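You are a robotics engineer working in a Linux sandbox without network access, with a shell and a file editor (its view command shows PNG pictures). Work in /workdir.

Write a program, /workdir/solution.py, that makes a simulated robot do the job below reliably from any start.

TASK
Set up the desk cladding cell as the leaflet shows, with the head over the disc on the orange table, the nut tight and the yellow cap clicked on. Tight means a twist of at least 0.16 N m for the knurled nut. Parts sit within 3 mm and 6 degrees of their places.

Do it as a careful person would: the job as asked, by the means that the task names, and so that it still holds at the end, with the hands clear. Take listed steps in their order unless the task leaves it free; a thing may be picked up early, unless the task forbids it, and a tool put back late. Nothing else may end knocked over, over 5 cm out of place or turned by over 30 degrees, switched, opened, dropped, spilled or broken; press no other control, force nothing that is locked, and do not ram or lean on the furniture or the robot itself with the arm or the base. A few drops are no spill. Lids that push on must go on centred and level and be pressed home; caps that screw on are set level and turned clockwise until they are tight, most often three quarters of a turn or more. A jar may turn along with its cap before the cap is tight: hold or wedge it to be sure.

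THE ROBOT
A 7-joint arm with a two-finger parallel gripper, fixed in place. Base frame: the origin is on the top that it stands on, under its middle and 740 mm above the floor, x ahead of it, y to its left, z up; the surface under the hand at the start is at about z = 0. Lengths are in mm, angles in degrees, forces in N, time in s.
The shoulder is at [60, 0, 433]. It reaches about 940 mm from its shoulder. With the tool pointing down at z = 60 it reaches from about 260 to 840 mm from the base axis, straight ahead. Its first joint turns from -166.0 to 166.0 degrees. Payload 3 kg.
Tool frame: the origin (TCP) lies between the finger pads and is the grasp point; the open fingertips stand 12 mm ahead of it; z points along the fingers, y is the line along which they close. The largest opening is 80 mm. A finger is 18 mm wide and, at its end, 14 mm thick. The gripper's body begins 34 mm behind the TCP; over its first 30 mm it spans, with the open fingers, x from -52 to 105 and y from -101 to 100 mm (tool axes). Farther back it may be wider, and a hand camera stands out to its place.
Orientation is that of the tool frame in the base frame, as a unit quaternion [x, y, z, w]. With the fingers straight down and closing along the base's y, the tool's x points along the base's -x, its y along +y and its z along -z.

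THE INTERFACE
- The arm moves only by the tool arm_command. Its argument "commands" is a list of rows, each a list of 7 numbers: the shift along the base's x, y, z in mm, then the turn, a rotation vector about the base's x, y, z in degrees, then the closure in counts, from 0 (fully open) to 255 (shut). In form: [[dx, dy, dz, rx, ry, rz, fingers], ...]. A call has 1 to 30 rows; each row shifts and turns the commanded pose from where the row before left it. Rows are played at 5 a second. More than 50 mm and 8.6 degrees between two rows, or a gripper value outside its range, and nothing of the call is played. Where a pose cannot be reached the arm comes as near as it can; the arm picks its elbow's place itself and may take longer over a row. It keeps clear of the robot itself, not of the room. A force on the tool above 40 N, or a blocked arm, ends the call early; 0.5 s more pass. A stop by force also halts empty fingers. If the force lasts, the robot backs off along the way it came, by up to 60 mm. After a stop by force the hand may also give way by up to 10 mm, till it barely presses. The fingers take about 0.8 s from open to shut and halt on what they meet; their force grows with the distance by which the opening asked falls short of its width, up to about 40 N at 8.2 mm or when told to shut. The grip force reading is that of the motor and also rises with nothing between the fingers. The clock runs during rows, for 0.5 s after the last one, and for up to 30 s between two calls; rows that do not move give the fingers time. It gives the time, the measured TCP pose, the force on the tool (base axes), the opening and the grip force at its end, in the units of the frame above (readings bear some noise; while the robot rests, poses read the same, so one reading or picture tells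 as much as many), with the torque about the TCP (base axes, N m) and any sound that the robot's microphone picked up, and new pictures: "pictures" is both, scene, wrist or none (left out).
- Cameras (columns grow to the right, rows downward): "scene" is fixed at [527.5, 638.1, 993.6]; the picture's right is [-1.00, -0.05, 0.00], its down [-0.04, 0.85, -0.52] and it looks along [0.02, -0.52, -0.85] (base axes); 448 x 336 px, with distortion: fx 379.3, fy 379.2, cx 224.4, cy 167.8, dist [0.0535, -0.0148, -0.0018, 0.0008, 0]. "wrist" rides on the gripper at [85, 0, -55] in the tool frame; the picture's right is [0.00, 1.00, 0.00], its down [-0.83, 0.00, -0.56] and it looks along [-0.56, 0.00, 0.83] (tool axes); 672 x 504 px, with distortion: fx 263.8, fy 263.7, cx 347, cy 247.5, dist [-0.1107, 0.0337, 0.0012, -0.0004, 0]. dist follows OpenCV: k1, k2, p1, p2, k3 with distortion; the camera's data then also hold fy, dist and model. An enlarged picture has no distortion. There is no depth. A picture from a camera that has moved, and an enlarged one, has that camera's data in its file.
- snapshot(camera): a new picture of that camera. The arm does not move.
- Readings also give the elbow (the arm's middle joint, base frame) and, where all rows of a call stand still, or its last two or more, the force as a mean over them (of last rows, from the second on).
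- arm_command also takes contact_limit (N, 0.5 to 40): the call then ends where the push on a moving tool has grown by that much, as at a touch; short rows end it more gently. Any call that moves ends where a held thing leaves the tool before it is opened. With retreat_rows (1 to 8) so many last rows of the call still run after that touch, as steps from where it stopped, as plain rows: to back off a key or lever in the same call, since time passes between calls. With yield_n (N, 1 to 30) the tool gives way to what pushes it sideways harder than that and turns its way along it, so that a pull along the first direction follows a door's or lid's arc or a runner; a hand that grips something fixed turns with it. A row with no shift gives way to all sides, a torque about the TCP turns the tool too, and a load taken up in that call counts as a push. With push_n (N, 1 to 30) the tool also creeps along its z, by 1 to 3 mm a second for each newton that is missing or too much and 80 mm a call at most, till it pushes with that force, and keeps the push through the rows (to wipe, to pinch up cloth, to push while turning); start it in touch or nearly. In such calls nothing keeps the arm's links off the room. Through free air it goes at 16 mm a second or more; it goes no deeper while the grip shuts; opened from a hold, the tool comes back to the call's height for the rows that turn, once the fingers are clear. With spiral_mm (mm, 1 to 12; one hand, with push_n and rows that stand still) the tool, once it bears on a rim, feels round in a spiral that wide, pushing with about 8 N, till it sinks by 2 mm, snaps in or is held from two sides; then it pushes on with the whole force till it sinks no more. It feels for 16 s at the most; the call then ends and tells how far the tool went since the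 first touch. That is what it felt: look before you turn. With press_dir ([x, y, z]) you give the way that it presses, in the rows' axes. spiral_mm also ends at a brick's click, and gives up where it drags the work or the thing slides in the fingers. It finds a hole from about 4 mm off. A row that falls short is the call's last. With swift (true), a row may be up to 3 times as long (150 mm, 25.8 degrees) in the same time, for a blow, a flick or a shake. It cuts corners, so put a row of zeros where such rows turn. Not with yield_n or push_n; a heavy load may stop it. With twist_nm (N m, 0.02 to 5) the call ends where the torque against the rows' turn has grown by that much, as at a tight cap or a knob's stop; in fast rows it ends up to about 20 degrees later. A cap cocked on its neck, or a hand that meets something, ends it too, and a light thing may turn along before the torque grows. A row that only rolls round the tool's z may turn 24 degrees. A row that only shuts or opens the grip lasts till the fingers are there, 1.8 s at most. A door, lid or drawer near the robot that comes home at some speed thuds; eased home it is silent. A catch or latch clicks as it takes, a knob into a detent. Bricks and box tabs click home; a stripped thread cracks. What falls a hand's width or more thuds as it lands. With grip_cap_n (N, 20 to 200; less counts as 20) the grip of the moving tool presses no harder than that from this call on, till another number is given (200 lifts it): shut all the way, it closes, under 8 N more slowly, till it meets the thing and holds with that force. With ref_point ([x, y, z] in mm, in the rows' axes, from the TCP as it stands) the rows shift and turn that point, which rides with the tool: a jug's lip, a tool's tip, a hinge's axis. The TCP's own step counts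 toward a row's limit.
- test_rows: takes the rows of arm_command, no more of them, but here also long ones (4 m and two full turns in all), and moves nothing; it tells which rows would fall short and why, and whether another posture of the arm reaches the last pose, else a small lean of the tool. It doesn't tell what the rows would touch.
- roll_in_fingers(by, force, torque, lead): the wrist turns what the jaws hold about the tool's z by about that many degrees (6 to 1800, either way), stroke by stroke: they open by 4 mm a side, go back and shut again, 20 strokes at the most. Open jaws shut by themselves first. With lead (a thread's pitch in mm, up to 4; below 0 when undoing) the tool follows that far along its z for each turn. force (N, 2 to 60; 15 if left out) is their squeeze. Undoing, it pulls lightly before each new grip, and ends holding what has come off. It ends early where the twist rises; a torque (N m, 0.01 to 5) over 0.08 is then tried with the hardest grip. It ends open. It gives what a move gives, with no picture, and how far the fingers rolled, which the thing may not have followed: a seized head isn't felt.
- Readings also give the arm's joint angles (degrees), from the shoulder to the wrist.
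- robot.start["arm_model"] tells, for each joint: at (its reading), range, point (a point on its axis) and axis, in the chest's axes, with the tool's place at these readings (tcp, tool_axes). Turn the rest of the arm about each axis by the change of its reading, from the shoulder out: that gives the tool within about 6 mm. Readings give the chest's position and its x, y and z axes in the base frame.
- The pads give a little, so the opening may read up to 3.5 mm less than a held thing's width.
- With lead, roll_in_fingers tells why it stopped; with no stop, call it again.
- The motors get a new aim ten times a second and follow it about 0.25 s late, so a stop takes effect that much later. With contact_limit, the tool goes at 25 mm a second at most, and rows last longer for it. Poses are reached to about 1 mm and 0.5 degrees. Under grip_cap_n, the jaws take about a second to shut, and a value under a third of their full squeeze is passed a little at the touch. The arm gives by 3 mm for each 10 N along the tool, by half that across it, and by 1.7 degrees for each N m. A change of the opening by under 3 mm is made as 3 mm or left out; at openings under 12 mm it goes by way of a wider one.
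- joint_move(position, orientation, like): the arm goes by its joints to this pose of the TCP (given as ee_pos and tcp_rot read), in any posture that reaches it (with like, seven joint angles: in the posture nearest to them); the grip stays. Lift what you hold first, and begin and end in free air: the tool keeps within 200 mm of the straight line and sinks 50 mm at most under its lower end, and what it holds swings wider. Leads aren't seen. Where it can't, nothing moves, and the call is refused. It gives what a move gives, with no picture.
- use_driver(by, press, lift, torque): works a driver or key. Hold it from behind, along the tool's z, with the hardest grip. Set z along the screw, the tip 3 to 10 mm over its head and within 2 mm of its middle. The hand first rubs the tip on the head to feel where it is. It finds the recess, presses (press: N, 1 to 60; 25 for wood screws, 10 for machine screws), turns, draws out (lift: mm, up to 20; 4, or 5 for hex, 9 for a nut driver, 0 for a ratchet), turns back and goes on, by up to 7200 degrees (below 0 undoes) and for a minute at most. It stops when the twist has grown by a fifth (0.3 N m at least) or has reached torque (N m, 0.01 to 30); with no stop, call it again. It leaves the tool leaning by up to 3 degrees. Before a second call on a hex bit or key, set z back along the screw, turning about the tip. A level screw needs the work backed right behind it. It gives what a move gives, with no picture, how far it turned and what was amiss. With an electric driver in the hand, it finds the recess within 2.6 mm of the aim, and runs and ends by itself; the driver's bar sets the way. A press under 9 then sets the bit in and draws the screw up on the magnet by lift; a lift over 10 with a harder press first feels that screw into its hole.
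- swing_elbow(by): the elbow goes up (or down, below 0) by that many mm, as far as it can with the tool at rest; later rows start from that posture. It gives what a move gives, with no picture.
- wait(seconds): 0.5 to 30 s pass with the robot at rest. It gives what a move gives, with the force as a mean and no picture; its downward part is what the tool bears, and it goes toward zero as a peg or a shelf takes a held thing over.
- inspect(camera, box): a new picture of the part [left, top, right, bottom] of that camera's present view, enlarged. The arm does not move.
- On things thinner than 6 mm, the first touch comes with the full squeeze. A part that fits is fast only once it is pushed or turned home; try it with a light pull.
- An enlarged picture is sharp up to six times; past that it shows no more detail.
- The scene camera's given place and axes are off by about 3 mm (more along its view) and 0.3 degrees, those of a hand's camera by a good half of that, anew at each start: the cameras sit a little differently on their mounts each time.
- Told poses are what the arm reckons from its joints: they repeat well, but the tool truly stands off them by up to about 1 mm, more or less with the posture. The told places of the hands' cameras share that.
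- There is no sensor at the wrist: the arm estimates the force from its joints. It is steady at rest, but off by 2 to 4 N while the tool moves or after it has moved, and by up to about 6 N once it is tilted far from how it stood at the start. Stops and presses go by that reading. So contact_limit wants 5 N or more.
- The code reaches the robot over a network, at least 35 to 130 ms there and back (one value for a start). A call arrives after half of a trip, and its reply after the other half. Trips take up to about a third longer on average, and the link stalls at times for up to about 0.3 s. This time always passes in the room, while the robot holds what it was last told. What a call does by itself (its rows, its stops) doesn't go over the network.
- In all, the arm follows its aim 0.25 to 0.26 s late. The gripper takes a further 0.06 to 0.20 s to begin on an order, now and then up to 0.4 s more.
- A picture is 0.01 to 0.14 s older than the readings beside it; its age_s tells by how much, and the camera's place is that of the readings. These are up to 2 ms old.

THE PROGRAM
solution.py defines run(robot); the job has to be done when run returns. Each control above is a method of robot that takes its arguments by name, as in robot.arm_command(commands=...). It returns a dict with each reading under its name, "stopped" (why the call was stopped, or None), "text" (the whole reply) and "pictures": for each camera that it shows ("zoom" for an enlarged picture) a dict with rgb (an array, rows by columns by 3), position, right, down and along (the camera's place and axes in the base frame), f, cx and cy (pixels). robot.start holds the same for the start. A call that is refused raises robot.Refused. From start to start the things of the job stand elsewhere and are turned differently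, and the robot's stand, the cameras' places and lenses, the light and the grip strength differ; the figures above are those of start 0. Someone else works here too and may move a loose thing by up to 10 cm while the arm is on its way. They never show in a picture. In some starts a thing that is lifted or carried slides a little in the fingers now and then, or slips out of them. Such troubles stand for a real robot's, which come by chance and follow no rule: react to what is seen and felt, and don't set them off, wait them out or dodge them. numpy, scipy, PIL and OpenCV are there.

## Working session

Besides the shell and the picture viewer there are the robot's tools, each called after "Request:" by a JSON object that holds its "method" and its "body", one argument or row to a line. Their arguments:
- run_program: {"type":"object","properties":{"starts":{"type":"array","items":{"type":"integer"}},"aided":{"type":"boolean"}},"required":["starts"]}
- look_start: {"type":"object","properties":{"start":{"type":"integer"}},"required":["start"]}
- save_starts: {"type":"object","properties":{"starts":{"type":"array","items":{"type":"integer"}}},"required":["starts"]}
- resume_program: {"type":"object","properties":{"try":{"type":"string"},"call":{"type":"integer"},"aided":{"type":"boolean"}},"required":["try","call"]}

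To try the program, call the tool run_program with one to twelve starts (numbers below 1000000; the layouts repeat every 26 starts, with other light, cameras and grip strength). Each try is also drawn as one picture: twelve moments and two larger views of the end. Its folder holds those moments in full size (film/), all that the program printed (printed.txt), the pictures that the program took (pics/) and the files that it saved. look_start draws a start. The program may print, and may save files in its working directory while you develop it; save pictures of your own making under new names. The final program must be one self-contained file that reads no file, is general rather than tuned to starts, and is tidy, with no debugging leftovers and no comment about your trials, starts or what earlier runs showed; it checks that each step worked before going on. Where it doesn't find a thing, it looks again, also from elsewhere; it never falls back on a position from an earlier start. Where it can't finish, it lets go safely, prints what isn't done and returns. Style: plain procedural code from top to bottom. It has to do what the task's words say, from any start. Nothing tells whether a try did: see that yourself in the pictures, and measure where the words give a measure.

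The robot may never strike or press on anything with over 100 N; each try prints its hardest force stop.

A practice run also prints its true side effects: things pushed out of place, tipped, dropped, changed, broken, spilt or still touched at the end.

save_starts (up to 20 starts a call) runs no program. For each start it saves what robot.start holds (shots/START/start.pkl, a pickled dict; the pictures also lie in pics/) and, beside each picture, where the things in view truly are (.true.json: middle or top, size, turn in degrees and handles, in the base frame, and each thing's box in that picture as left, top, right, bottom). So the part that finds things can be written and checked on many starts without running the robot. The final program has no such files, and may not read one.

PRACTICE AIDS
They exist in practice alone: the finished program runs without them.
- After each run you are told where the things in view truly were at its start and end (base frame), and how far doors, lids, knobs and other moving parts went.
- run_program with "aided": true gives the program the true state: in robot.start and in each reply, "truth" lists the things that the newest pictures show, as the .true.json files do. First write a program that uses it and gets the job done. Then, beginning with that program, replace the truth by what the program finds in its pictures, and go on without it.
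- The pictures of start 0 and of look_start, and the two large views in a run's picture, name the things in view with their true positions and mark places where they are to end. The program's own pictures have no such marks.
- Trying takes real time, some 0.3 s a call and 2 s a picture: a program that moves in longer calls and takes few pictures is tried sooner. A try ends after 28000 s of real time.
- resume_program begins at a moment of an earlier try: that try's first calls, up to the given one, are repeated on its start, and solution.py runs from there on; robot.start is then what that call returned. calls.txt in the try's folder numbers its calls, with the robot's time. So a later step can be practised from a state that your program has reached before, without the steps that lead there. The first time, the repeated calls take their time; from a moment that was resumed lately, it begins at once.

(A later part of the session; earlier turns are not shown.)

```bash
cd /workdir; cat src/30_arm.py src/40_pictures.py
```

```text
# ---------------------------------------------------------------- the arm's joints

def learn_arm(start):
    model, origin, axes = start["arm_model"], np.array(start["chest position"]), np.array(start["chest axes"])
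    S.rest = np.radians(model["at"])
    S.low, S.high = np.radians(np.array(model["range"]) + [4, -4]).T
    S.low[3] = np.radians(33)
    S.pivots, S.axes = np.array(model["point"]) @ axes + origin, unit(np.array(model["axis"]) @ axes)
    S.rest_tool = pose(np.array(model["tcp"]) @ axes + origin,
                       Rotation.from_matrix((np.array(model["tool_axes"]) @ axes).T).as_matrix())
    S.shoulder = S.pivots[0]


def forward(joints):
    """Tool poses, and the joints' pivots and axes, for rows of joint angles."""
    n = len(joints)
    R, shift = np.tile(np.eye(3), (n, 1, 1)), np.zeros((n, 3))
    pivots, axes = np.empty((n, 7, 3)), np.empty((n, 7, 3))
    for j in range(7):
        pivots[:, j], axes[:, j] = R @ S.pivots[j] + shift, R @ S.axes[j]
        K, a = np.cross(np.eye(3), S.axes[j]), (joints[:, j] - S.rest[j])[:, None, None]
        R = R @ (np.eye(3) + np.sin(a) * K + (1 - np.cos(a)) * (K @ K))
        shift = pivots[:, j] - R @ S.pivots[j]
    T = np.tile(np.eye(4), (n, 1, 1))
    T[:, :3, :3], T[:, :3, 3] = R, shift
    return T @ S.rest_tool, pivots, axes


def inverse(tools, joints):
    """Joint angles near the given ones for each tool pose, and whether they reach it."""
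    joints, left = np.clip(joints, S.low, S.high), np.arange(len(tools))
    for _ in range(25):
        T, pivots, axes = forward(joints[left])
        twist = Rotation.from_matrix(tools[left, :3, :3] @ T[:, :3, :3].transpose(0, 2, 1)).as_rotvec()
        error = np.concatenate([(tools[left, :3, 3] - T[:, :3, 3]) / 300, twist], 1)
        J = np.concatenate([np.cross(axes, T[:, None, :3, 3] - pivots) / 300, axes], 2)
        off = np.linalg.norm(error, axis=1) > 0.002
        left, error, J = left[off], error[off], J[off]
        if not len(left):
            break
        for _ in range(2):
            step = (J @ np.linalg.solve(J.transpose(0, 2, 1) @ J + 5e-4 * np.eye(6), error[..., None]))[..., 0]
            J = J * ~((joints[left] <= S.low) & (step < 0) | (joints[left] >= S.high) & (step > 0))[..., None]
        joints[left] = np.clip(joints[left] + step / np.maximum(1, np.abs(step).max(1, keepdims=True) / 0.4), S.low, S.high)
    return joints, ~np.isin(np.arange(len(tools)), left)


def awkwardness(joints):
    room = np.degrees(np.minimum(joints - S.low, S.high - joints))
    return (1.2 * joints[..., 2] ** 2 + 0.4 * joints[..., 4] ** 2
            + (np.maximum(0, 1 - room / [15, 10, 15, 12, 15, 15, 25]) ** 2).sum(-1))


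def postures(tools, ground, rise=0):
    """The easiest joint angles for each tool pose and their awkwardness, infinite where there are none.

    The tool must also be able to go straight up from there by the rise.
    """
    seeds = np.radians([[-1.2 * swung, 15, swung, 115, 0, 45, 0] for swung in (0, -45, 45)])
    tools = np.repeat(tools, len(seeds), 0)
    start, reach = np.tile(seeds, (len(tools) // len(seeds), 1)), tools[:, :2, 3] - S.shoulder[:2]
    start[:, 0] += np.arctan2(reach[:, 1], reach[:, 0])
    spin = forward(start)[0][:, :3, :3].transpose(0, 2, 1) @ tools[:, :3, :3]
    roll, midway = np.arctan2(spin[:, 1, 0] - spin[:, 0, 1], spin[:, 0, 0] + spin[:, 1, 1]), (S.low[6] + S.high[6]) / 2
    start[:, 6] = (roll - midway + np.pi) % (2 * np.pi) + midway - np.pi
    joints, good = inverse(tools, start)
    good &= arm_room(ground, joints) > 0
    cost = np.full(len(tools), np.inf)
    if good.any():
        above, reached = inverse(lifted(tools[good], rise), joints[good])
        reached &= np.abs(above - joints[good]).max(1) < 0.7
        cost[good] = np.where(reached, np.maximum(awkwardness(joints[good]), awkwardness(above)), np.inf)
    best = len(seeds) * np.arange(len(tools) // len(seeds)) + cost.reshape(-1, len(seeds)).argmin(1)
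    return joints[best], cost[best]


# ---------------------------------------------------------------- room to move

MAP_CORNER, MAP_SIZE = np.array([-700, -1100]), (960, 1104)


def grow(heights, cells):
    return cv2.dilate(heights, cv2.getStructuringElement(cv2.MORPH_ELLIPSE, (2 * cells + 1, 2 * cells + 1)))


def map_index(points, pitch=2):
    index = ((points[..., :2] - MAP_CORNER) / pitch).astype(int)
    return tuple(np.clip(index[..., k], 0, MAP_SIZE[k] * 2 // pitch - 1) for k in (0, 1))


def height_map(without=(), floor=0):
    """Heights of all known things on a 2 mm grid, widened by 2, 6 and 14 mm and by the arm's girth."""
    heights = np.full(MAP_SIZE, floor, np.float32)
    for name, T in S.things.items():
        if name not in without and name != S.held:
            shape = WOBBLY_NOZZLE if name == "nozzle" and T[2, 2] > 0.9 and T[2, 3] < 10 else SHAPES[name]
            points = apply(T, skin(shape, 4 if name in ("stand", "leaflet") else 1.4))
            np.maximum.at(heights, map_index(points), points[:, 2])
    tight = grow(heights, 1)
    wide = grow(tight, 2)
    coarse = heights.reshape(MAP_SIZE[0] // 4, 4, -1, 4).max((1, 3))
    girth = np.max([grow(coarse, cells) + rise for cells, rise in ((8, 22), (7, 42), (5, 57), (3, 63))], 0)
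    return SimpleNamespace(bare=heights, tight=tight, wide=wide, roomy=grow(wide, 4), girth=girth)


def headroom(heights, poses, points):
    """For each pose, how far the points that ride with it stay above the heights."""
    world = points.astype(np.float32) @ poses[:, :3, :3].transpose(0, 2, 1).astype(np.float32) + poses[:, None, :3, 3]
    return (world[..., 2] - heights[map_index(world)]).min(1, initial=np.inf)


def arm_room(ground, joints):
    """How far the wrist, the forearm and the elbow stay above the things on the desk."""
    T, pivots, axes = forward(joints)
    wrist, side, back = pivots[:, 5], axes[:, 5], -axes[:, 4]
    balls = np.stack([T[:, :3, 3] - 205 * T[:, :3, 2], wrist, wrist + 70 * side, wrist + 60 * (side + back),
                      wrist + 50 * side + 130 * back, wrist + 25 * side + 200 * back, wrist + 270 * back, pivots[:, 3]], 1)
    own_base = np.linalg.norm(balls[..., :2] - S.shoulder[:2], axis=-1) < 230
    own_base[:, :5] = False
    return np.where(own_base, 99, balls[..., 2] - ground.girth[map_index(balls, 8)]).min(1)


def carried_points():
    points = [skin(HAND, 14), skin(fingers(S.opening), 10)]
    if S.held:
        points.append(apply(S.in_hand, skin(SHAPES[S.held], 9)))
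    return np.concatenate(points)


# ---------------------------------------------------------------- moving

def note(reply):
    """Keeps the readings of a reply."""
    S.tool = pose(reply["ee_pos"], Rotation.from_quat(reply["tcp_rot"]).as_matrix())
    S.joints, S.opening, S.force = np.radians(reply["joint angles"]), reply["opening"], np.array(reply["force"])
    dbg_reply(reply)  #DBG
    return reply


def play(rows, **options):
    """Plays rows, and keeps track of the pose that the arm is told to hold."""
    for first in range(0, len(rows), 30):
        batch = np.array(rows[first:first + 30], float)
        reply = note(S.robot.arm_command(commands=[[*row, S.closure] for row in batch.tolist()], **options))
        for row in batch:
            S.aim = about(S.aim[:3, 3], row) @ S.aim
        if reply["stopped"] or "push_n" in options or max(off_by(S.aim)) > 4:
            S.aim = S.tool
            break
    return reply


def steps_between(first, last, stride):
    step = np.concatenate([last[:3, 3] - first[:3, 3], rotation_between(first, last)])
    n = int(max(np.linalg.norm(step[:3]) / stride, np.linalg.norm(step[3:]) / 6)) + 1
    return [step / n] * n


def off_by(tool):
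    return np.linalg.norm(tool[:3, 3] - S.tool[:3, 3]), np.linalg.norm(rotation_between(S.tool, tool))


def check_arrival(tool, reply):
    if S.held and S.opening < S.held_width - 2:
        raise Trouble(f"the {S.held} slipped in the fingers")
    if reply["stopped"] or max(off_by(tool)) > 4:
        raise Trouble(f"the arm stopped {off_by(tool)[0]:.0f} mm short: {reply['stopped']}")


def line(*tools, stride=25, **options):
    """Goes through the poses in straight lines."""
    rows = [row for first, last in zip((S.aim,) + tools, tools) for row in steps_between(first, last, stride)]
    check_arrival(tools[-1], play(rows, **options))


def set_jaws(opening):
    S.closure = int(round(255 * (1 - np.clip(opening, 0, 80) / 80.2)))
    return play([np.zeros(6)] * 2)


def by_joints(tool, joints):
    try:
        reply = S.robot.joint_move(position=tool[:3, 3].tolist(), like=np.degrees(joints).tolist(),
                                   orientation=Rotation.from_matrix(tool[:3, :3]).as_quat().tolist())
    except S.robot.Refused as refusal:
        raise Trouble(f"the arm can't go there: {refusal}")
    note(reply)
    S.aim = tool if max(off_by(tool)) < 2 else S.tool
    check_arrival(tool, reply)


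def sweep(first, last):
    """Joint angles at short steps along the way between two postures."""
    return np.linspace(first, last, int(np.abs(last - first).max() / 0.03) + 2)


def ways_up(tool, joints, ground, points):
    """Poses from this one upward, each with its joint angles; they edge outward where the arm folds too far."""
    ways = [(tool, joints)]
    outward = unit((tool[:3, 3] - S.shoulder) * [1, 1, 0])
    while tool[2, 3] < 430:
        options = np.array([pose(Z * 45 + outward * out) @ tool for out in (0, 20, 45, -20, -45)])
        reached_by, good = inverse(options, np.tile(joints, (len(options), 1)))
        good &= np.abs(reached_by - joints).max(1) < 0.5
        good[1:] &= headroom(ground.wide, lifted(options[1:], -35), points) > 0
        if not good.any():
            break
        tool, joints = options[good.argmax()], reached_by[good.argmax()]
        ways.append((tool, joints))
    return ways


def travel(tool, joints, ground):
    """Goes to a pose in free air: up, across by the joints as low as is clear, and down."""
    points = carried_points()
    ups, downs = ways_up(S.tool, S.joints, ground, points), ways_up(tool, joints, ground, points)
    cramped = arm_room(ground, S.joints[None])[0] <= 5
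    for i, j in sorted(np.ndindex(len(ups), len(downs)), key=sum):
        path = sweep(ups[i][1], downs[j][1])
        poses, clear = forward(path)[0], arm_room(ground, path) > 5
        if clear[clear[:12].argmax() * cramped:].all() and headroom(ground.roomy, poses, points).min() > 18:
            break
    else:
        raise Trouble("there is no clear way for the arm")
    log("travel", i, j, "to", tool[:3, 3], "q", np.degrees(joints).round())  #DBG
    if i:
        line(*[way[0] for way in ups[1:i + 1]])
    length = np.linalg.norm(np.diff(poses[:, :3, 3], axis=0), axis=1).sum()
    for k in np.linspace(0, len(path) - 1, int(length / 350) + 2)[1:-1].astype(int):
        by_joints(poses[k], path[k])
    by_joints(*downs[j])
    if j:
        line(*[way[0] for way in downs[j - 1::-1]])
# ---------------------------------------------------------------- pictures

def make_view(picture, on_hand=True):
    """A picture with its camera's pose T. For the hand's camera, that is reckoned from the tool's."""
    T = pose(picture["position"], Rotation.from_matrix(
        np.stack([picture["right"], picture["down"], picture["along"]], 1)).as_matrix())
    rgb = np.asarray(picture["rgb"])
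    view = SimpleNamespace(T=T, f=picture["f"], centre=np.array([picture["cx"], picture["cy"]]), lens=picture.get("dist"),
                           rgb=rgb, soft=cv2.GaussianBlur(rgb.astype(np.float32) + 20, (0, 0), 0.8), in_front={}, mask=None)
    view.level = np.percentile(view.soft.mean(2), 75)
    if on_hand:
        view.tool = pose(S.tool[:3, 3], T[:3, :3] @ S.mount[:3, :3].T)
        view.T = view.tool @ S.mount @ nudge(S.mount_error)
        log("      view offset", T[:3, 3] - apply(view.tool, [85, 0, -55]))  #DBG
        view.in_front["hand"] = PALM + fingers(S.opening), view.tool
    dbg_view(view)  #DBG
    return view


def project(view, points):
    local = unapply(view.T, points)
    flat = local[..., :2] / np.maximum(local[..., 2:], 1e-3)
    if view.lens is not None:
        k1, k2, p1, p2 = view.lens[:4]
        x, y = flat[..., 0], flat[..., 1]
        r2 = np.minimum(x * x + y * y, 6)
        gain = 1 + k1 * r2 + k2 * r2 * r2
        flat = np.stack([x * gain + 2 * p1 * x * y + p2 * (r2 + 2 * x * x),
                         y * gain + p1 * (r2 + 2 * y * y) + 2 * p2 * x * y], -1)
    return view.centre + view.f * flat


def in_picture(view, pixels, border=3):
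    return ((pixels > border) & (pixels < np.array(view.rgb.shape[1::-1]) - 1 - border)).all(-1)


def sample(image, pixels):
    """An image's values at any array of pixel places."""
    flat = pixels.reshape(-1, 2).astype(np.float32)
    grid = np.concatenate([flat, np.zeros((-len(flat) % 2048, 2), np.float32)]).reshape(-1, 2048, 2)
    values = cv2.remap(image, grid, None, cv2.INTER_LINEAR, borderMode=cv2.BORDER_REPLICATE)
    return values.reshape(grid.size // 2, -1)[:len(flat)].reshape(pixels.shape[:-1] + (-1,))


def enlarged(frame):
    view = make_view(S.robot.inspect(camera="wrist", box=np.round(frame).astype(int).tolist())["pictures"]["zoom"])
    if S.held:
        view.in_front[S.held] = SHAPES[S.held], view.tool @ S.in_hand
    return view


def close_up(points, margin=0):
    """A new view from the hand, enlarged round some points."""
    whole = S.cameras["wrist"]
    whole.T = S.tool @ S.mount
    size = np.array(whole.rgb.shape[1::-1])
    pixels = np.clip(project(whole, points), 0, size)
    spare = margin * whole.f / np.linalg.norm(np.mean(points, 0) - whole.T[:3, 3])
    half = size / 2 * np.clip(((np.ptp(pixels, axis=0) + 2 * spare + 8) / size).max(), 1 / 6, 0.98)
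    centre = np.clip((pixels.min(0) + pixels.max(0)) / 2, half, size - half)
    return enlarged(np.concatenate([centre - half, centre + half]))


def look_down(spot, height, ground):
    """Takes the hand's camera over a spot of the desk, or as near as the arm gets."""
    tools, costs = [], []
    inward = unit((S.shoulder - spot) * [1, 1, 0])
    for back in -160, -80, 0, 80, 160, 240, 320:
        eye = np.array([*spot[:2], height]) + back * inward
        for yaw in range(0, 360, 45):
            R = swing(-Z, unit(spot - eye)) @ turn(Z, yaw) @ turn(Y, 16) @ DOWN
            tools.append(pose(eye - R @ S.mount[:3, 3], R))
            costs.append(abs(back) / 60)
    joints, effort = postures(np.array(tools), ground)
    cost = costs + effort + 0.3 * np.abs(joints - S.joints).max(1)
    cost[headroom(ground.roomy, np.array(tools), carried_points()) < 25] = np.inf
    if not np.isfinite(cost.min()):
        raise Trouble("the camera can't be taken there")
    travel(tools[cost.argmin()], joints[cost.argmin()], ground)


def overview():
    """A view, enlarged twice, of what lies ahead of the fingers."""
    width, height = S.cameras["wrist"].rgb.shape[1::-1]
    return enlarged([width / 4, height / 14, 3 * width / 4, height / 14 + height / 2])


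def begin(robot):
    S.robot, S.held, S.closure, S.mount_error = robot, None, 0, np.zeros(6)
    S.things, S.seated = {"stand": pose()}, {}
    learn_arm(robot.start)
    note(robot.start)
    S.aim = S.tool
    S.cameras = {name: make_view(picture, False) for name, picture in robot.start["pictures"].items()}
    S.mount = np.linalg.inv(S.tool) @ S.cameras["wrist"].T
```

```bash
cd /workdir; cat src/50_fitting.py src/05_debug.py build.py lg.py
```

```text
# ---------------------------------------------------------------- fitting solids to pictures

def in_sight(view, name, points):
    """Which points lie in the picture with no other known thing in front of them."""
    eye = view.T[:3, 3]
    pixels = project(view, points)
    keep = in_picture(view, pixels)
    if view.mask is not None and keep.any():
        keep &= sample(view.mask, pixels)[:, 0] > 0.5
    others = {other: (SHAPES[other], T) for other, T in S.things.items() if other not in SHEETS + ["stand", S.held]}
    for other, (shape, T) in {**others, **view.in_front}.items():
        if other != name and keep.any():
            ray, offset = unit(points - eye), apply(T, middle(shape)) - eye
            near = keep & (np.linalg.norm(np.cross(ray, offset), axis=1) < radius(shape) + 1)
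            keep[near] = ~hidden(shape, unapply(T, points[near]), unapply(T, eye))
    return keep


def edges_in_view(view, name, T):
    shape = SHAPES[name]
    points, directions = edges(shape, unapply(T, view.T[:3, 3]), np.clip(radius(shape) / 25, 1, 4))
    keep = in_sight(view, name, apply(T, points))
    return points[keep], directions[keep]


def edge_offsets(view, points, directions, reach):
    """For each edge point: the way across the edge, how far that way the picture's edge lies, and its clearness."""
    across = unit(np.cross(points - view.T[:3, 3], directions))
    pitch = max(np.median(unapply(view.T, points)[:, 2]) / view.f, reach / 25, 0.12)
    reach = max(reach, 1.5 * pitch)
    steps = pitch * np.arange(-int(reach / pitch) - 2, int(reach / pitch) + 3)
    here = project(view, points)
    sideways, along = project(view, points + across) - here, project(view, points + directions * 1.5 * pitch) - here
    profile = sum(sample(view.soft, (here + k * along)[:, None] + steps[:, None] * sideways[:, None]) for k in (-1, 0, 1))
    slope = np.linalg.norm(profile[:, 2:] - profile[:, :-2], axis=2) / profile.mean((1, 2))[:, None]
    before, peak, after, steps = slope[:, :-2], slope[:, 1:-1], slope[:, 2:], steps[2:-2]
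    score = (peak >= before) * (peak > after) * (peak > 0.045) * np.minimum(peak, 0.4) * np.exp(-3 * (steps / reach) ** 2)
    best = np.arange(len(points)), score.argmax(1)
    between = 0.5 * (before - after)[best] / (before - 2 * peak + after - 1e-6)[best]
    offset = steps[best[1]] + pitch * np.clip(between, -0.5, 0.5)
    return across, offset, (score[best] > 0) * np.minimum(peak[best] / 0.12, 1) / (1 + (2.5 * offset / reach) ** 2) ** 2


def levers(points, across, centre):
    """How the edges move across themselves with a shift and with a turn, in degrees, about a centre."""
    return np.concatenate([across, np.radians(np.cross(points - centre, across))], 1)


def fit(name, guess, views, doubt, reach=4, axes=np.eye(3), slack=0.15, mount_doubt=0.001):
    """The pose T that best explains the views, with the share and the surplus length of edges that they confirm.

    doubt tells how far the guess may be off in shifts along, and turns about, the given axes. Each view's
    camera may be off by the slack, and all of them alike by mount_doubt; that error is given too.
    """
    frame = np.kron(np.eye(2), axes)
    camera_doubt = np.repeat([slack, slack / 10] * len(views) + [mount_doubt, mount_doubt / 10], 3)
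    prior = block_diag(np.diag(camera_doubt ** -2.0), frame @ np.diag(np.asarray(doubt, float) ** -2) @ frame.T)
    centre, steps, T = apply(guess, middle(SHAPES[name])), np.zeros((len(views) + 2, 6)), guess
    views = [SimpleNamespace(**vars(view), first=view.T) for view in views]
    for k, reach in enumerate(np.geomspace(reach, 0.7, 9 if reach < 7 else 15)):
        if k % 3 == 0:
            outlines = [edges_in_view(view, name, T) for view in views]
        normal, pull, shown = prior.copy(), -prior @ steps.ravel(), []
        for i, (view, (points, directions)) in enumerate(zip(views, outlines)):
            if len(points) > 20:
                world = apply(T, points)
                across, offset, weight = edge_offsets(view, world, directions @ T[:3, :3].T, reach)
                shown.append(np.sqrt(weight))
                J = np.zeros((len(points), len(steps), 6))
                J[:, i] = J[:, -2] = -levers(unapply(view.T, world), across @ view.T[:3, :3], 0)
                J[:, -1] = levers(world, across, centre + steps[-1, :3])
                J, weight = J.reshape(len(points), -1), 2 * weight / max(reach, 1)
                normal, pull = normal + J.T @ (J * weight[:, None]), pull + J.T @ (weight * offset)
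        steps += np.linalg.solve(normal, pull).reshape(-1, 6)
        T = about(centre, steps[-1]) @ guess
        for view, step in zip(views, steps):
            view.T = view.first @ nudge(step + steps[-2])
    newest = shown[-1].mean() if shown else 0
    shown = np.concatenate(shown + [np.zeros(5)])
    return SimpleNamespace(T=T, share=shown.mean(), newest=newest, surplus=(shown - 0.45).sum(), mount_error=steps[-2])


def tint(values):
    """Redness and blueness of logarithmic colours."""
    return values[..., 0] - values[..., 1], values[..., 2] - values[..., 1]


def colour_fits(name, T, views):
    """Whether the views show the part's colour where it would stand."""
    shape, colours = SHAPES[name], []
    surface = skin(shape, 4)[np.abs(distance(shape, skin(shape, 4))) < 0.2]
    for view in views:
        points = apply(T, surface[~hidden(shape, surface, unapply(T, view.T[:3, 3]))])
        points = points[in_sight(view, name, points)]
        if len(points):
            colours.append(np.log(sample(view.soft, project(view, points)) / view.level))
    if not colours:
        return False
    colour = np.median(np.concatenate(colours), 0)
    log("      colour", name, np.array([*tint(colour), colour.mean()])) if DBG.colour else 0  #DBG
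    return all(low <= value <= high for value, (low, high) in zip([*tint(colour), colour.mean()], COLOURS[name]))


# ---------------------------------------------------------------- searching

def resting(name, rotation, spot=(0, 0)):
    """The pose of a part that lies on the desk, turned so, with its middle over a spot."""
    centre = rotation @ middle(SHAPES[name])
    return pose([spot[0] - centre[0], spot[1] - centre[1], -(skin(SHAPES[name], 2) @ rotation[2]).min()], rotation)


def uncovered(view, without):
    """The view, with a mask of the pixels in which no known thing stands."""
    mask = np.pad(np.ones(np.subtract(view.rgb.shape[:2], 8), np.float32), 4)
    solids = {name: (SHAPES[name], T) for name, T in S.things.items() if name not in without}
    for shape, T in {**solids, **view.in_front}.values():
        for piece in shape:
            points = apply(T, skin((piece[:-1] + (False,),), 12))
            points = points[unapply(view.T, points)[:, 2] > 0.3 * np.linalg.norm(points - view.T[:3, 3], axis=1)]
            if len(points):
                cv2.fillConvexPoly(mask, cv2.convexHull(project(view, points).astype(np.int32)), 0)
    return SimpleNamespace(**{**vars(view), "mask": cv2.erode(mask, np.ones((7, 7)))})


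def edge_map(views, places):
    """The edges that the views show on a level grid of places, as complex numbers."""
    total, weights = 0, 1e-6
    for view in views:
        pixels, rays = project(view, places), unit(view.T[:3, 3] - places)
        blur = 0.7 * view.f / (view.T[2, 3] - places[0, 0, 2])
        flat = np.log(sample(cv2.GaussianBlur(view.soft, (0, 0), blur), pixels))
        field = ((cv2.Scharr(flat, -1, 0, 1) - 1j * cv2.Scharr(flat, -1, 1, 0)) ** 2).sum(2) / 32 ** 2
        weight = sample(view.mask, pixels)[..., 0] * (rays @ view.T[:3, 2] < 0) * rays[..., 2] ** 10
        total, weights = total + weight * field / (np.abs(field) + 0.06 ** 2), weights + weight
    return gaussian_filter(total / weights, 0.6).astype(np.complex64)


def likely_poses(name, stance, views, spot, spread):
    """Poses round a spot at which the upper edges of a thing in this stance match the views, the best first."""
    points, directions = edges(SHAPES[name], unapply(stance, Z * 1e5), 1.5)
    points, directions = apply(stance, points), directions @ stance[:3, :3].T
    height = np.percentile(points[:, 2], 55)
    keep = (np.abs(points[:, 2] - height) < 14) & (np.abs(directions[:, 2]) < 0.7)
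    points, directions = points[keep] @ [1, 1j, 0], directions[keep] @ [1, 1j, 0]
    span = np.arange(-spread, spread, 2.0)
    places = np.stack(np.broadcast_arrays(spot[0] + span, spot[1] + span[:, None], height), -1)
    spectrum = fft2(edge_map(views, places))
    standing = name in ROUND and abs(stance[2, 2]) > 0.99
    yaws = np.linspace(0, 360, 1 if standing else 24 + int(np.abs(points).max()), endpoint=False)
    scores = []
    for spin in np.exp(1j * np.radians(yaws)):
        pattern, at = np.zeros(spectrum.shape, np.complex64), np.round(points * spin / 2)
        np.add.at(pattern, (at.imag.astype(int), at.real.astype(int)), (directions * spin) ** 2 / len(points))
        scores.append(ifft2(spectrum * fft2(pattern).conj()).real)
    best, which = np.max(scores, 0), np.argmax(scores, 0)
    peaks = np.argwhere((best > 0.2) & (best == cv2.dilate(best, np.ones((7, 7)))))
    peaks = sorted(map(tuple, peaks), key=lambda peak: -best[peak])
    DBG.scores = [best[peak] for peak in peaks]  #DBG
    return [pose(places[peak] * [1, 1, 0], turn(Z, yaws[which[peak]])) @ stance for peak in peaks[:30]]


def clashes(name, T):
    points = apply(T, skin(SHAPES[name], 8))
    return any((distance(SHAPES[other], unapply(place, points)) < -1.5).mean() > 0.3
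               for other, place in S.things.items() if other not in (name, S.held))


def search(name, views, spot, spread, floor=0, under=()):
    """The best fit of a part anywhere round a spot, or None. It may lie on the things named as under it."""
    found = []
    for rest in RESTS[name] + LEANING.get(name, []):
        masked = [uncovered(view, (name, *under, "holder" if rest == UPRIGHT else "")) for view in views]
        guesses = likely_poses(name, lifted(resting(name, turn(rest, 1)), floor), masked, spot, spread)
        for T in islice((T for T in guesses if colour_fits(name, T, views) and not clashes(name, T)), 3):
            lean = 0.3 if rest == UPRIGHT else 5
            result = fit(name, T, masked, [8, 8, lean, lean, lean, 8], 5, slack=0.7)
            log("   cand", name, rest, apply(result.T, middle(SHAPES[name])), "tilt", round(angle(result.T[:3, 2], Z)), round(result.share, 2), round(result.surplus), np.array(DBG.scores[:3]))  #DBG
            if result.share > 0.45 and colour_fits(name, result.T, views):
                found.append(result)
        if rest == UPRIGHT and any(result.share > 0.52 for result in found):
            break
    return max(found, key=lambda result: result.surplus, default=None)


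def find_leaflet(views):
    """Tries poses behind the holder for the one whose outline parts warm paper from what is round it."""
    shifts = np.stack(np.meshgrid(np.arange(130, 330, 6), np.arange(200, 480, 8), 0), -1).reshape(-1, 1, 3)
    foot, side = np.linspace(-200, 200, 20), np.linspace(10, 200, 8)
    best, guess = -np.inf, None
    for yaw in np.arange(-21, 22, 1.5):
        lean, score = pose(rotation=turn(Z, yaw) @ turn(Y, 27)), 0
        rims = np.array([[(0, y, inset) for y in foot] + [(0, s * (210 - inset), z) for z in side for s in (-1, 1)]
                         for inset in (4, -5)])
        points = apply(S.things["cell"], apply(lean, rims)[:, None] + shifts)
        for view in views:
            pixels = project(view, points)
            inner, outer = np.log(sample(view.soft, pixels)) @ [1, 0, -0.6]
            score = score + (np.clip(inner - outer, -0.1, 0.1) * in_picture(view, pixels).all(0)).sum(1)
        if score.max() > best:
            best, guess = score.max(), S.things["cell"] @ pose(shifts[score.argmax(), 0]) @ lean
    return fit("leaflet", guess, views, [5, 5, 0.1, 0.1, 0.1, 1], slack=0.7).T


def orange_spot(view):
    """Where the largest orange patch of a view lies if it is the cell's table, or None."""
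    redness, blueness = tint(np.log(view.soft))
    count, _, stats, centres = cv2.connectedComponentsWithStats(((redness > 0.4) & (blueness < -0.1)).astype(np.uint8))
    if count < 2:
        return None
    largest = 1 + stats[1:, cv2.CC_STAT_AREA].argmax()
    ray = view.T[:3, :3] @ [*((centres[largest] - view.centre) / view.f), 1]
    depth = (44 - view.T[2, 3]) / min(ray[2], -0.1)
    return view.T[:3, 3] + ray * depth if stats[largest, cv2.CC_STAT_AREA] * (depth / view.f) ** 2 > 2500 else None


def find_cell(view):
    spot = orange_spot(view)
    guesses = [] if spot is None else likely_poses("cell", pose(), [uncovered(view, FIXED)], spot, 200)
    results = [fit("cell", T, [view], [9, 9, 0.3, 0.3, 0.3, 5], 6, slack=2) for T in guesses[:3]]
    log("cell", spot, [(round(r.share, 2), round(r.surplus)) for r in results], DBG.scores[:4])  #DBG
    return max((r for r in results if r.share > 0.5), key=lambda r: r.surplus, default=None)
# ---- debugging aids, left out of the final build
import os, pickle, time
np.set_printoptions(precision=2, suppress=True, linewidth=220)
DBG = SimpleNamespace(file=None, t0=time.time(), truth={}, sim=0, n=0, quiet=False, colour=False, save=True)
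def log(*a):
    if DBG.quiet: return
    if DBG.file is None: DBG.file = open("log.txt", "w")
    print(f"[{DBG.sim:.0f}s {time.time()-DBG.t0:.0f}r]", *[round(float(x), 2) if isinstance(x, (float, np.floating)) else x for x in a], file=DBG.file, flush=True)
def dbg_reply(r):
    DBG.sim = r["time"]; DBG.n += 1
    odd = [l for l in r["text"].split("\n") if l.split(":")[0] not in ("time", "ee_pos", "tcp_rot", "force", "moment", "opening", "grip_force", "joint angles", "elbow", "chest position", "chest axes", "joints allow a turn about the tool's z of", "mean force", "stops so far")]
    log("   .", r["ee_pos"], "F", r["force"], "op", r["opening"], r["grip_force"], "q", np.round(r["joint angles"]).astype(int), *odd)
    seen = {}
    for t in r.get("truth", []):
        k = t["name"]; seen[k] = seen.get(k, 0) + 1; k += str(seen[k])
        old = DBG.truth.get(k)
        if old and "panel" not in k and (np.linalg.norm(np.subtract(old["centre"], t["centre"])) > 1.5 or abs(old["tilt"] - t["tilt"]) > 1):
            log("      truth", t["name"], t["centre"], "yaw", t["yaw"], "tilt", t["tilt"])
        DBG.truth[k] = t
def dump(name, what):
    pickle.dump(what, open(name + ".pkl", "wb"))


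def dbg_view(view):
    if DBG.quiet or not DBG.save: return
    DBG.views = getattr(DBG, "views", 0) + 1
    d = {k: v for k, v in vars(view).items() if k != "soft"}
    d["rgb"] = cv2.imencode(".png", d["rgb"])[1]
    dump(f"view{DBG.views:03d}", dict(view=d, things=dict(S.things), held=S.held, in_hand=getattr(S, "in_hand", None), opening=S.opening, mount_error=S.mount_error, seated={k: tuple(v) for k, v in S.seated.items()}))
    log("      view", DBG.views)
import sys,glob,re
final='final' in sys.argv
extra=[a for a in sys.argv[1:] if a.endswith('.py')]
fs=sorted(f for f in glob.glob('/workdir/src/[1-9]*.py'))
if not final: fs.insert(1,'/workdir/src/05_debug.py')
t=''.join(open(f).read() for f in fs+extra)
if final: t=''.join(l for l in t.splitlines(True) if '#DBG' not in l)
open('/workdir/solution.py','w').write(t.rstrip()+'\n')
if not final and not extra: open('/workdir/sol.py','w').write(t)
import sys,re,glob
# usage: lg.py RUN [pattern] [-v]
run=sys.argv[1]; pat=sys.argv[2] if len(sys.argv)>2 else '.'
for f in sorted(glob.glob(f'/workdir/runs/{run}*/log.txt')):
    print('==',f.split('/')[-2])
    for l in open(f):
        l=re.sub(r'\s+',' ',l.strip()); l=re.sub(r'^\[(\d+)s \d+r\]',r'\1',l).replace('[ ','[').replace(' ]',']')
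        if re.match(r'\d+ \. ',l):
            m=re.search(r' q \[.*?\] ?(.*)',l)
            if '-v' not in sys.argv:
                if not m[1] or 'changed by as much as was asked' in m[1] and 'sound' not in m[1]: continue
                l=l.split(' F ')[0]+' '+m[1].split('; the commanded')[0]
        elif re.match(r'\d+ (cand|truth|travel|view|steer|cell)',l) and '-v' not in sys.argv and pat=='.': continue
        if re.search(pat,l): print(l[:260])
```

```bash
cd /workdir; cat src/60_planning.py src/70_handling.py
```

```text
# ---------------------------------------------------------------- choosing grasps

@lru_cache(None)
def grasps(name):
    """The tool poses in a part's frame that hold it, each with the jaws' width and a cost."""
    found, points = [], skin(SHAPES[name], 4)
    for x, y, z, spin, width, cost in GRIPS[name]:
        for lean in range(-170, 181, 10):
            tool = pose([x, y, z], turn(Z, spin) @ turn(Y, lean) @ DOWN) @ pose(-PAD * Z)
            if distance(HAND, unapply(tool, points)).min() > 4:
                found.append((tool, width, cost))
    return [np.array(column) for column in zip(*found)]


def variants(name, T):
    """The poses of a part that look the same as this one."""
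    spins = np.array([0] if name == "arm" else range(0, 360, 15) if name in ROUND else [0, 180])
    if name in ROUND and abs(T[2, 2]) < 0.98:
        spins = np.degrees(np.arctan2(T[2, 1], T[2, 0])) + np.array([0, 180])
    return np.array([T @ pose(rotation=turn(Z, spin)) for spin in spins])


def alike(name, T, near):
    """The variant of a part's pose that is turned most like another pose."""
    if name in ROUND:
        return pose(T[:3, 3], swing(near[:3, 2], T[:3, 2]) @ near[:3, :3])
    return min(variants(name, T), key=lambda other: np.linalg.norm(rotation_between(other, near)))


def seat_pose(seat):
    return S.things[seat.host] @ seat.at if seat.host else seat.at


def stances(name, seat):
    """The poses that a part may have in the fingers at a seat. A sheet may be taken, and a little less put, askew."""
    stands = variants(name, seat_pose(seat))
    if name in SHEETS:
        pivot, tilts = (Z * 0, (0, -4, 4)) if seat.host else (Z * (SHAPES[name][0][4] - 9), range(-25, 26, 5))
        return np.concatenate([stands @ about(pivot, [0, 0, 0, tilt, 0, 0]) for tilt in tilts])
    if seat.depth == 0 and not (name in ROUND and abs(seat.at[2, 2]) > 0.98):
        centre = apply(seat.at, middle(SHAPES[name]))
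        return np.concatenate([about(centre, [0, 0, 0, 0, 0, yaw]) @ stands for yaw in range(0, 360, 30)])
    return stands


def options_at(name, seat, ground):
    """For each grasp, the best way to stand at a seat with it: its cost, the part's pose, a drop, and joint angles."""
    holds, widths, hold_costs = grasps(name)
    stands = stances(name, seat)
    tools = stands[:, None] @ holds
    cost, drop, joints = np.full(tools.shape[:2], np.inf), np.zeros(tools.shape[:2]), np.zeros(tools.shape[:2] + (7,))
    askew = np.abs(tools[..., 2, 1])
    usable = (tools[..., 2, 2] < (-0.995 if seat is SEATS["nut"] else -0.42)) & ((askew < 0.15) | (name in SHEETS))
    usable &= (hold_costs < ROUGH) | (seat.host is None)
    for width in set(widths):
        chosen = usable & (widths == width)
        jaws = np.concatenate([skin(fingers(width + room), 3) for room in (1, JAW_ROOM)])
        tight, wide = (np.minimum(headroom(heights, tools[chosen], jaws), headroom(heights, tools[chosen], skin(HAND, 7)) - 3)
                       for heights in (ground.tight, ground.wide))
        drop[chosen] = np.maximum(0, 1.4 - tight)
        cost[chosen] = np.where(drop[chosen] > seat.drop, np.inf, drop[chosen] / 10 + 1.2 * (wide < tight - 3) * (wide < 1))
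    lean = np.arccos(np.clip(-tools[..., 2, 2], -1, 1))
    cost += lean + 2 * lean ** 2 + 12 * askew * (name in SHEETS)
    chosen = np.isfinite(cost)
    if chosen.any():
        joints[chosen], effort = postures(tools[chosen], ground, seat.depth + 30)
        cost[chosen] += effort
    best = cost.argmin(0), np.arange(len(holds))
    return SimpleNamespace(seat=seat, cost=cost[best], stand=stands[best[0]], drop=drop[best], joints=joints[best])


def free_spot(ground):
    """A place on the desk with room round it, at an easy distance from the robot."""
    spots = apply(S.things["cell"], np.stack(np.meshgrid(range(-240, 121, 10), range(130, 561, 10), 0), -1).reshape(-1, 3))
    room = 2 * cv2.distanceTransform((ground.bare < 1).astype(np.uint8), cv2.DIST_L2, 5)[map_index(spots)]
    reach = np.linalg.norm(spots[:, :2] - S.shoulder[:2], axis=1)
    return spots[np.argmax(np.minimum(room, 125) - 0.35 * np.maximum(np.abs(reach - 520) - 50, 0))]


def stopovers(name, ground):
    """Seats at which a part can be put down, to be taken anew."""
    if name in SHEETS:
        return [seat for seat in IN_RACK if ground.tight[map_index(seat_pose(seat)[:3, 3])] < 40]
    spot = free_spot(ground)
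    rests = [ON_CONE, TIP_UP] if name == "nozzle" else [rest for rest in RESTS[name] if rest != ON_HEAD]
    return [IN_TUBE] * (name == "nozzle") + [Seat(None, resting(name, turn(rest, 1), spot), 0, 0) for rest in rests]


def plan(name, seats, without=()):
    """The first move of the cheapest way to bring a part to one of the seats, or None."""
    ground, here = height_map((name, *without)), S.things[name]
    above = height_map([other for other in S.things if other not in LOOSE or other in (name, *without, *S.seated)])
    points = apply(here, skin(SHAPES[name], 3))
    if name not in S.seated and (above.bare[map_index(points)] > points[:, 2].max() + 2).any():
        return None
    holds, widths, hold_costs = grasps(name)
    stops = [options_at(name, Seat(None, here, max(S.seated[name].depth, 30) if name in S.seated else 30, 0), ground)]
    stops += [options_at(name, seat, ground) for seat in seats]
    if min((stops[0].cost + stop.cost + hold_costs).min() for stop in stops[1:]) > REGRASP:
        stops += [options_at(name, seat, ground) for seat in stopovers(name, ground)]
    costs = np.array([stop.cost for stop in stops])
    moves = costs[:, None] + costs + hold_costs + REGRASP
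    rest_of_way = np.array([np.inf] + [0] * len(seats) + [np.inf] * (len(stops) - len(seats) - 1))
    for _ in stops:
        rest_of_way[1:] = np.minimum(rest_of_way, (moves.min(2) + rest_of_way).min(1))[1:]
    total = moves[0] + rest_of_way[:, None]
    if not np.isfinite(total.min()):
        return None
    to, k = np.unravel_index(total.argmin(), total.shape)
    ends = [SimpleNamespace(seat=stop.seat, stance=np.linalg.inv(seat_pose(stop.seat)) @ stop.stand[k], drop=stop.drop[k],
                            joints=stop.joints[k]) for stop in (stops[0], stops[to])]
    log("plan", name, "to", ends[1].seat.host, "final" if to <= len(seats) else "stopover", "cost", total.min() - REGRASP, stops[0].cost[k], stops[to].cost[k], "grip", apply(holds[k], PAD * Z), "leans", [round(angle(-Z, (seat_pose(e.seat) @ e.stance @ holds[k])[:3, 2])) for e in ends], "askew", [round(90 - angle(-Z, (seat_pose(e.seat) @ e.stance @ holds[k])[:3, 1])) for e in ends], "drop", ends[1].drop)  #DBG
    return SimpleNamespace(name=name, hold=holds[k], width=widths[k], source=ends[0], target=ends[1])


def corridors(points, ground):
    """The headings and lengths by which a part can slide over the desk, each with the room that it gains."""
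    low, tall = (2 * cv2.distanceTransform((ground.bare < height).astype(np.uint8), cv2.DIST_L2, 5) for height in (1, 45))
    room, lengths = np.minimum(low, 30) + np.minimum(tall, 130) / 2, np.arange(0, 101, 5)
    for heading in range(0, 360, 5):
        moved = points + lengths[:, None, None] * (turn(Z, heading) @ X)
        rubbing = (moved[..., 2] + 3 < ground.bare[map_index(moved)]).sum(1)
        merit = room[map_index(moved)].mean(1) - np.abs(np.linalg.norm(moved[:, 0, :2] - S.shoulder[:2], axis=1) - 520) / 15
        for k in 8, 14, 20:
            if rubbing[:k + 1].max() <= rubbing[0] + 2 and merit[k] > merit[0] + 3:
                yield heading, lengths[k], merit[k] - merit[0]


def plan_push(name):
    """A stroke of one finger that pushes a part into the open: its two ends, joint angles and an opening; or None."""
    ground, crowded = height_map([name]), height_map()
    points, centre = apply(S.things[name], skin(SHAPES[name], 5)), apply(S.things[name], middle(SHAPES[name]))
    strokes = product(corridors(points, ground), (90, 270, 0, 180), range(-20, 21, 5), ((0, 0), (78, -1), (78, 1)))
    for (heading, length, _), spin, lean, (opening, side) in sorted(strokes, key=lambda s: abs(s[2]) / 5 + 2 * abs(s[3][1]) - s[0][2]):
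        way, R = turn(Z, heading) @ X, turn(Z, heading + spin) @ turn(Y, lean) @ DOWN
        jaws, hand = skin(fingers(opening), 4), skin(HAND, 9)
        finger = jaws[jaws[:, 1] * side >= 0] @ R.T
        height = max(points[:, 2].min(), 0) + 4 - finger[:, 2].min()
        rear = ((points - centre) @ way).min() - (finger[finger[:, 2] + height < points[:, 2].max()] @ way).max()
        tools = np.array([pose([*centre[:2], height] + way * (rear + step), R) for step in range(-6, length + 1, 4)])
        checks = (crowded, tools[:1], jaws, 1.4), (crowded, tools[:3], hand, 4.4), (ground, tools, jaws, 1.4), (ground, tools, hand, 4.4)
        if (spin % 180 or not side) and all(headroom(heights.tight, *what).min() > need for heights, *what, need in checks):
            joints, effort = postures(tools[[0, -1]], ground, 70)
            if effort.max() < 6 and np.abs(joints[0] - joints[1]).max() < 1:
                log("push", name, tools[0, :3, 3], tools[-1, :3, 3], spin, lean, opening)  #DBG
                return tools[0], tools[-1], joints[0], opening


def hemmed_in_later(name):
    """Whether the parts that go on before this one would leave no way to take it."""
    if name not in S.things or np.linalg.norm(unapply(S.things["cell"], S.things[name][:3, 3])[:2]) > 240:
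        return False
    now = dict(S.things)
    for other in LOOSE[:LOOSE.index(name)]:
        S.things[other] = seat_pose(SEATS[other])
    ground = height_map([other for other in LOOSE[LOOSE.index(name):]])
    S.things = now
    return np.isinf(options_at(name, Seat(None, now[name], 30, 0), ground).cost).all()


# ---------------------------------------------------------------- measuring close up

def outline(name, T):
    return apply(T, skin(SHAPES[name], 12))


def mismatch(name, T, other):
    """How far apart a part's middle is in two poses, and by how much it is turned."""
    centre = middle(SHAPES[name])
    return np.linalg.norm(apply(T, centre) - apply(other, centre)), np.linalg.norm(rotation_between(alike(name, T, other), other))


def update(name, T):
    """Notes a thing's pose. What is fixed to it or sits on it goes along."""
    change, group = T @ np.linalg.inv(S.things[name]), list(FIXED) if name in FIXED else [name]
    for other, seat in S.seated.items():
        group += [other] * (seat.host in group)
    for other in group:
        S.things[other] = change @ S.things[other]


def levelled(T, centre):
    """The pose set upright by a turn about a point."""
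    return pose(centre, swing(T[:3, 2], Z)) @ pose(-centre) @ T


def forget(name):
    S.things.pop(name, None)
    S.seated.pop(name, None)


def measure_host(seat, views):
    """Refines the pose of the thing that a seat is on."""
    lean = 0.3 if seat.host in FIXED else 1
    result = fit(seat.host, S.things[seat.host], views, [4, 4, 1.5, lean, lean, 2], 4)
    log("host", seat.host, "share", result.share, "moved", (result.T @ seat.at)[:3, 3] - seat_pose(seat)[:3, 3], rotation_between(S.things[seat.host], result.T))  #DBG
    if result.share > 0.3:
        update(seat.host, levelled(result.T, apply(result.T @ seat.at, Z * seat.depth)))


def measure_held(view):
    """Refines how the held part sits in the fingers."""
    result = fit(S.held, view.tool @ S.in_hand, [view], [2, 0.3, 1.5, 0.3, 2, 0.3], 4, view.tool[:3, :3], 0.05)
    new = np.linalg.inv(view.tool) @ result.T  #DBG
    log("held", S.held, "share", result.share, "moved", apply(new, middle(SHAPES[S.held])) - apply(S.in_hand, middle(SHAPES[S.held])), rotation_between(S.in_hand, new))  #DBG
    S.in_hand = np.linalg.inv(view.tool) @ result.T
    view.in_front[S.held] = SHAPES[S.held], result.T


def measure_part(name, views):
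    """Adds a close view of a part and refines its pose; a part that is not there is forgotten."""
    before = S.things[name]
    views.append(close_up(outline(name, before), 12))
    result = fit(name, before, views, [5, 5, 1.5, 1.5, 1.5, 3], 5)
    log("part", name, "share", result.share, result.newest, "moved", apply(result.T, middle(SHAPES[name])) - apply(before, middle(SHAPES[name])), rotation_between(before, result.T))  #DBG
    if result.newest < 0.35 and name not in SHEETS:
        forget(name)
        raise Trouble(f"the {name} is not where it was")
    S.things[name] = result.T


# ---------------------------------------------------------------- taking and putting

def come_over(tool, joints):
    travel(tool, inverse(tool[None], joints[None])[0][0], height_map())


def feel_down(tool, force):
    """Goes slowly to a pose till something pushes back."""
    return play(steps_between(S.aim, tool, 1.5), contact_limit=force)


def take(move):
    name, planned = move.name, S.things[move.name]

    def tool(height):
        return lifted(S.things[name] @ move.source.stance @ move.hold, height)

    askew = 25 * abs(tool(0)[2, 1])
    set_jaws(move.width + JAW_ROOM + askew)
    come_over(tool(70), move.source.joints)
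    views = []
    for height in 30, 0:
        measure_part(name, views)
        if max(mismatch(name, S.things[name], planned)) > 5:
            raise Trouble(f"the {name} lies a little differently")
        line(tool(height), contact_limit=9)
    set_jaws(0)
    log("grip", name, move.width, S.opening, S.force)  #DBG
    if not -4.5 < S.opening - move.width < 2 + askew or S.opening < 1.5:
        set_jaws(move.width + JAW_ROOM + askew)
        raise Trouble(f"the fingers did not get hold of the {name}")
    miss = np.linalg.inv(S.tool) @ tool(0)
    S.in_hand = nudge(np.append(miss[:3, 3], rotation_between(pose(), miss)) * [1, 0, 1, 0, 1, 0]) @ np.linalg.inv(move.hold)
    S.held, S.held_width = name, min(S.opening, move.width)
    S.seated.pop(name, None)
    line(lifted(S.aim, move.source.seat.depth + 12), stride=12)


def let_go(rise=60):
    S.things[S.held], S.held = S.tool @ S.in_hand, None
    set_jaws(S.held_width + JAW_ROOM + 1)
    line(lifted(S.aim, rise), stride=15)


def line_up(end):
    """Measures the held part and its seat from two heights, and steers the part down to just over the seat's mouth."""
    def stand(height):
        return lifted(seat_pose(end.seat) @ end.stance, end.seat.depth + height)

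    views, trim = [], np.zeros(3)
    for height in 55, 12:
        line(stand(height) @ np.linalg.inv(S.in_hand), stride=12)
        views.append(close_up(np.concatenate([outline(S.held, S.tool @ S.in_hand), outline(S.held, stand(0))]), 22))
        measure_held(views[-1])
        if end.seat.host:
            measure_host(end.seat, views)
    for height in 8, 5, 2.5:
        line(pose(trim) @ stand(height) @ np.linalg.inv(S.in_hand))
        log("   steer", (stand(height) - S.tool @ S.in_hand)[:3, 3], trim)  #DBG
        trim += (stand(height) - S.tool @ S.in_hand)[:3, 3] * [0.8, 0.8, 0]
    return trim


def lower(end):
    """Lowers the held part into its seat, and tells whether it went in."""
    trim = line_up(end)
    goal = lifted(seat_pose(end.seat) @ end.stance, end.drop + LAST_BIT.get(S.held, 0) * (end.seat is SEATS[S.held]))

    def short():
        return (S.tool @ S.in_hand - goal)[2, 3]

    feel_down(pose(trim - Z * (1.5 if end.drop == 0 else 0)) @ goal @ np.linalg.inv(S.in_hand), 7)
    log("short", short(), "off", (S.tool @ S.in_hand - goal)[:2, 3], S.force)  #DBG
    if short() > 2.5 and end.seat.host and short() > 3 * end.drop:
        play([np.zeros(6)] * 5, push_n=10, spiral_mm=3, press_dir=[0, 0, -1])
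        log("after spiral", (S.tool @ S.in_hand - goal)[:3, 3])  #DBG
    check_arrival(S.tool, {"stopped": None})
    return short() < 2.5 or not end.seat.host


def tighten_nut():
    for _ in range(5):
        reply = note(S.robot.roll_in_fingers(by=1800, force=30, torque=0.3, lead=1.25))
        log(reply["text"].split("chest axes")[1], list(reply))  #DBG
        if reply["stopped"]:
            break
    S.aim = S.tool


def click_cap():
    reply = feel_down(lifted(S.aim, -14), 28)
    log(reply["text"].split("chest axes")[1], list(reply))  #DBG


def put(move, end):
    name, seat = move.name, end.seat
    come_over(lifted(seat_pose(seat) @ end.stance, seat.depth + 55) @ np.linalg.inv(S.in_hand), end.joints)
    if not any(lower(end) for _ in range(3)):
        raise Trouble(f"the {name} does not go in")
    if seat is SEATS["nut"]:
        tighten_nut()
    if seat is SEATS["cap"]:
        click_cap()
    let_go()
    if seat.host:
        S.things[name] = alike(name, seat_pose(seat), S.things[name])
    measure_part(name, [])
    if seat.host:
        log("seated", name, *mismatch(name, S.things[name], seat_pose(seat)))  #DBG
        if name not in SHEETS and max(mismatch(name, S.things[name], seat_pose(seat))) > 3:
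            raise Trouble(f"the {name} does not sit right")
        S.seated[name] = seat


def push(name):
    stroke = plan_push(name)
    if not stroke:
        raise Trouble(f"there is no way to take the {name}")
    start, end, joints, opening = stroke
    set_jaws(opening)
    come_over(lifted(start, 70), joints)
    before = S.things[name]
    measure_part(name, [])
    shift = pose((S.things[name] - before)[:3, 3] * [1, 1, 0])
    line(shift @ start, contact_limit=9)
    line(shift @ end, contact_limit=12)
    line(pose(8 * unit((start - end)[:3, 3])) @ S.aim, lifted(S.aim, 70))
    S.things[name] = pose(0.9 * (end - start)[:3, 3]) @ S.things[name]
    look_again(name)
```

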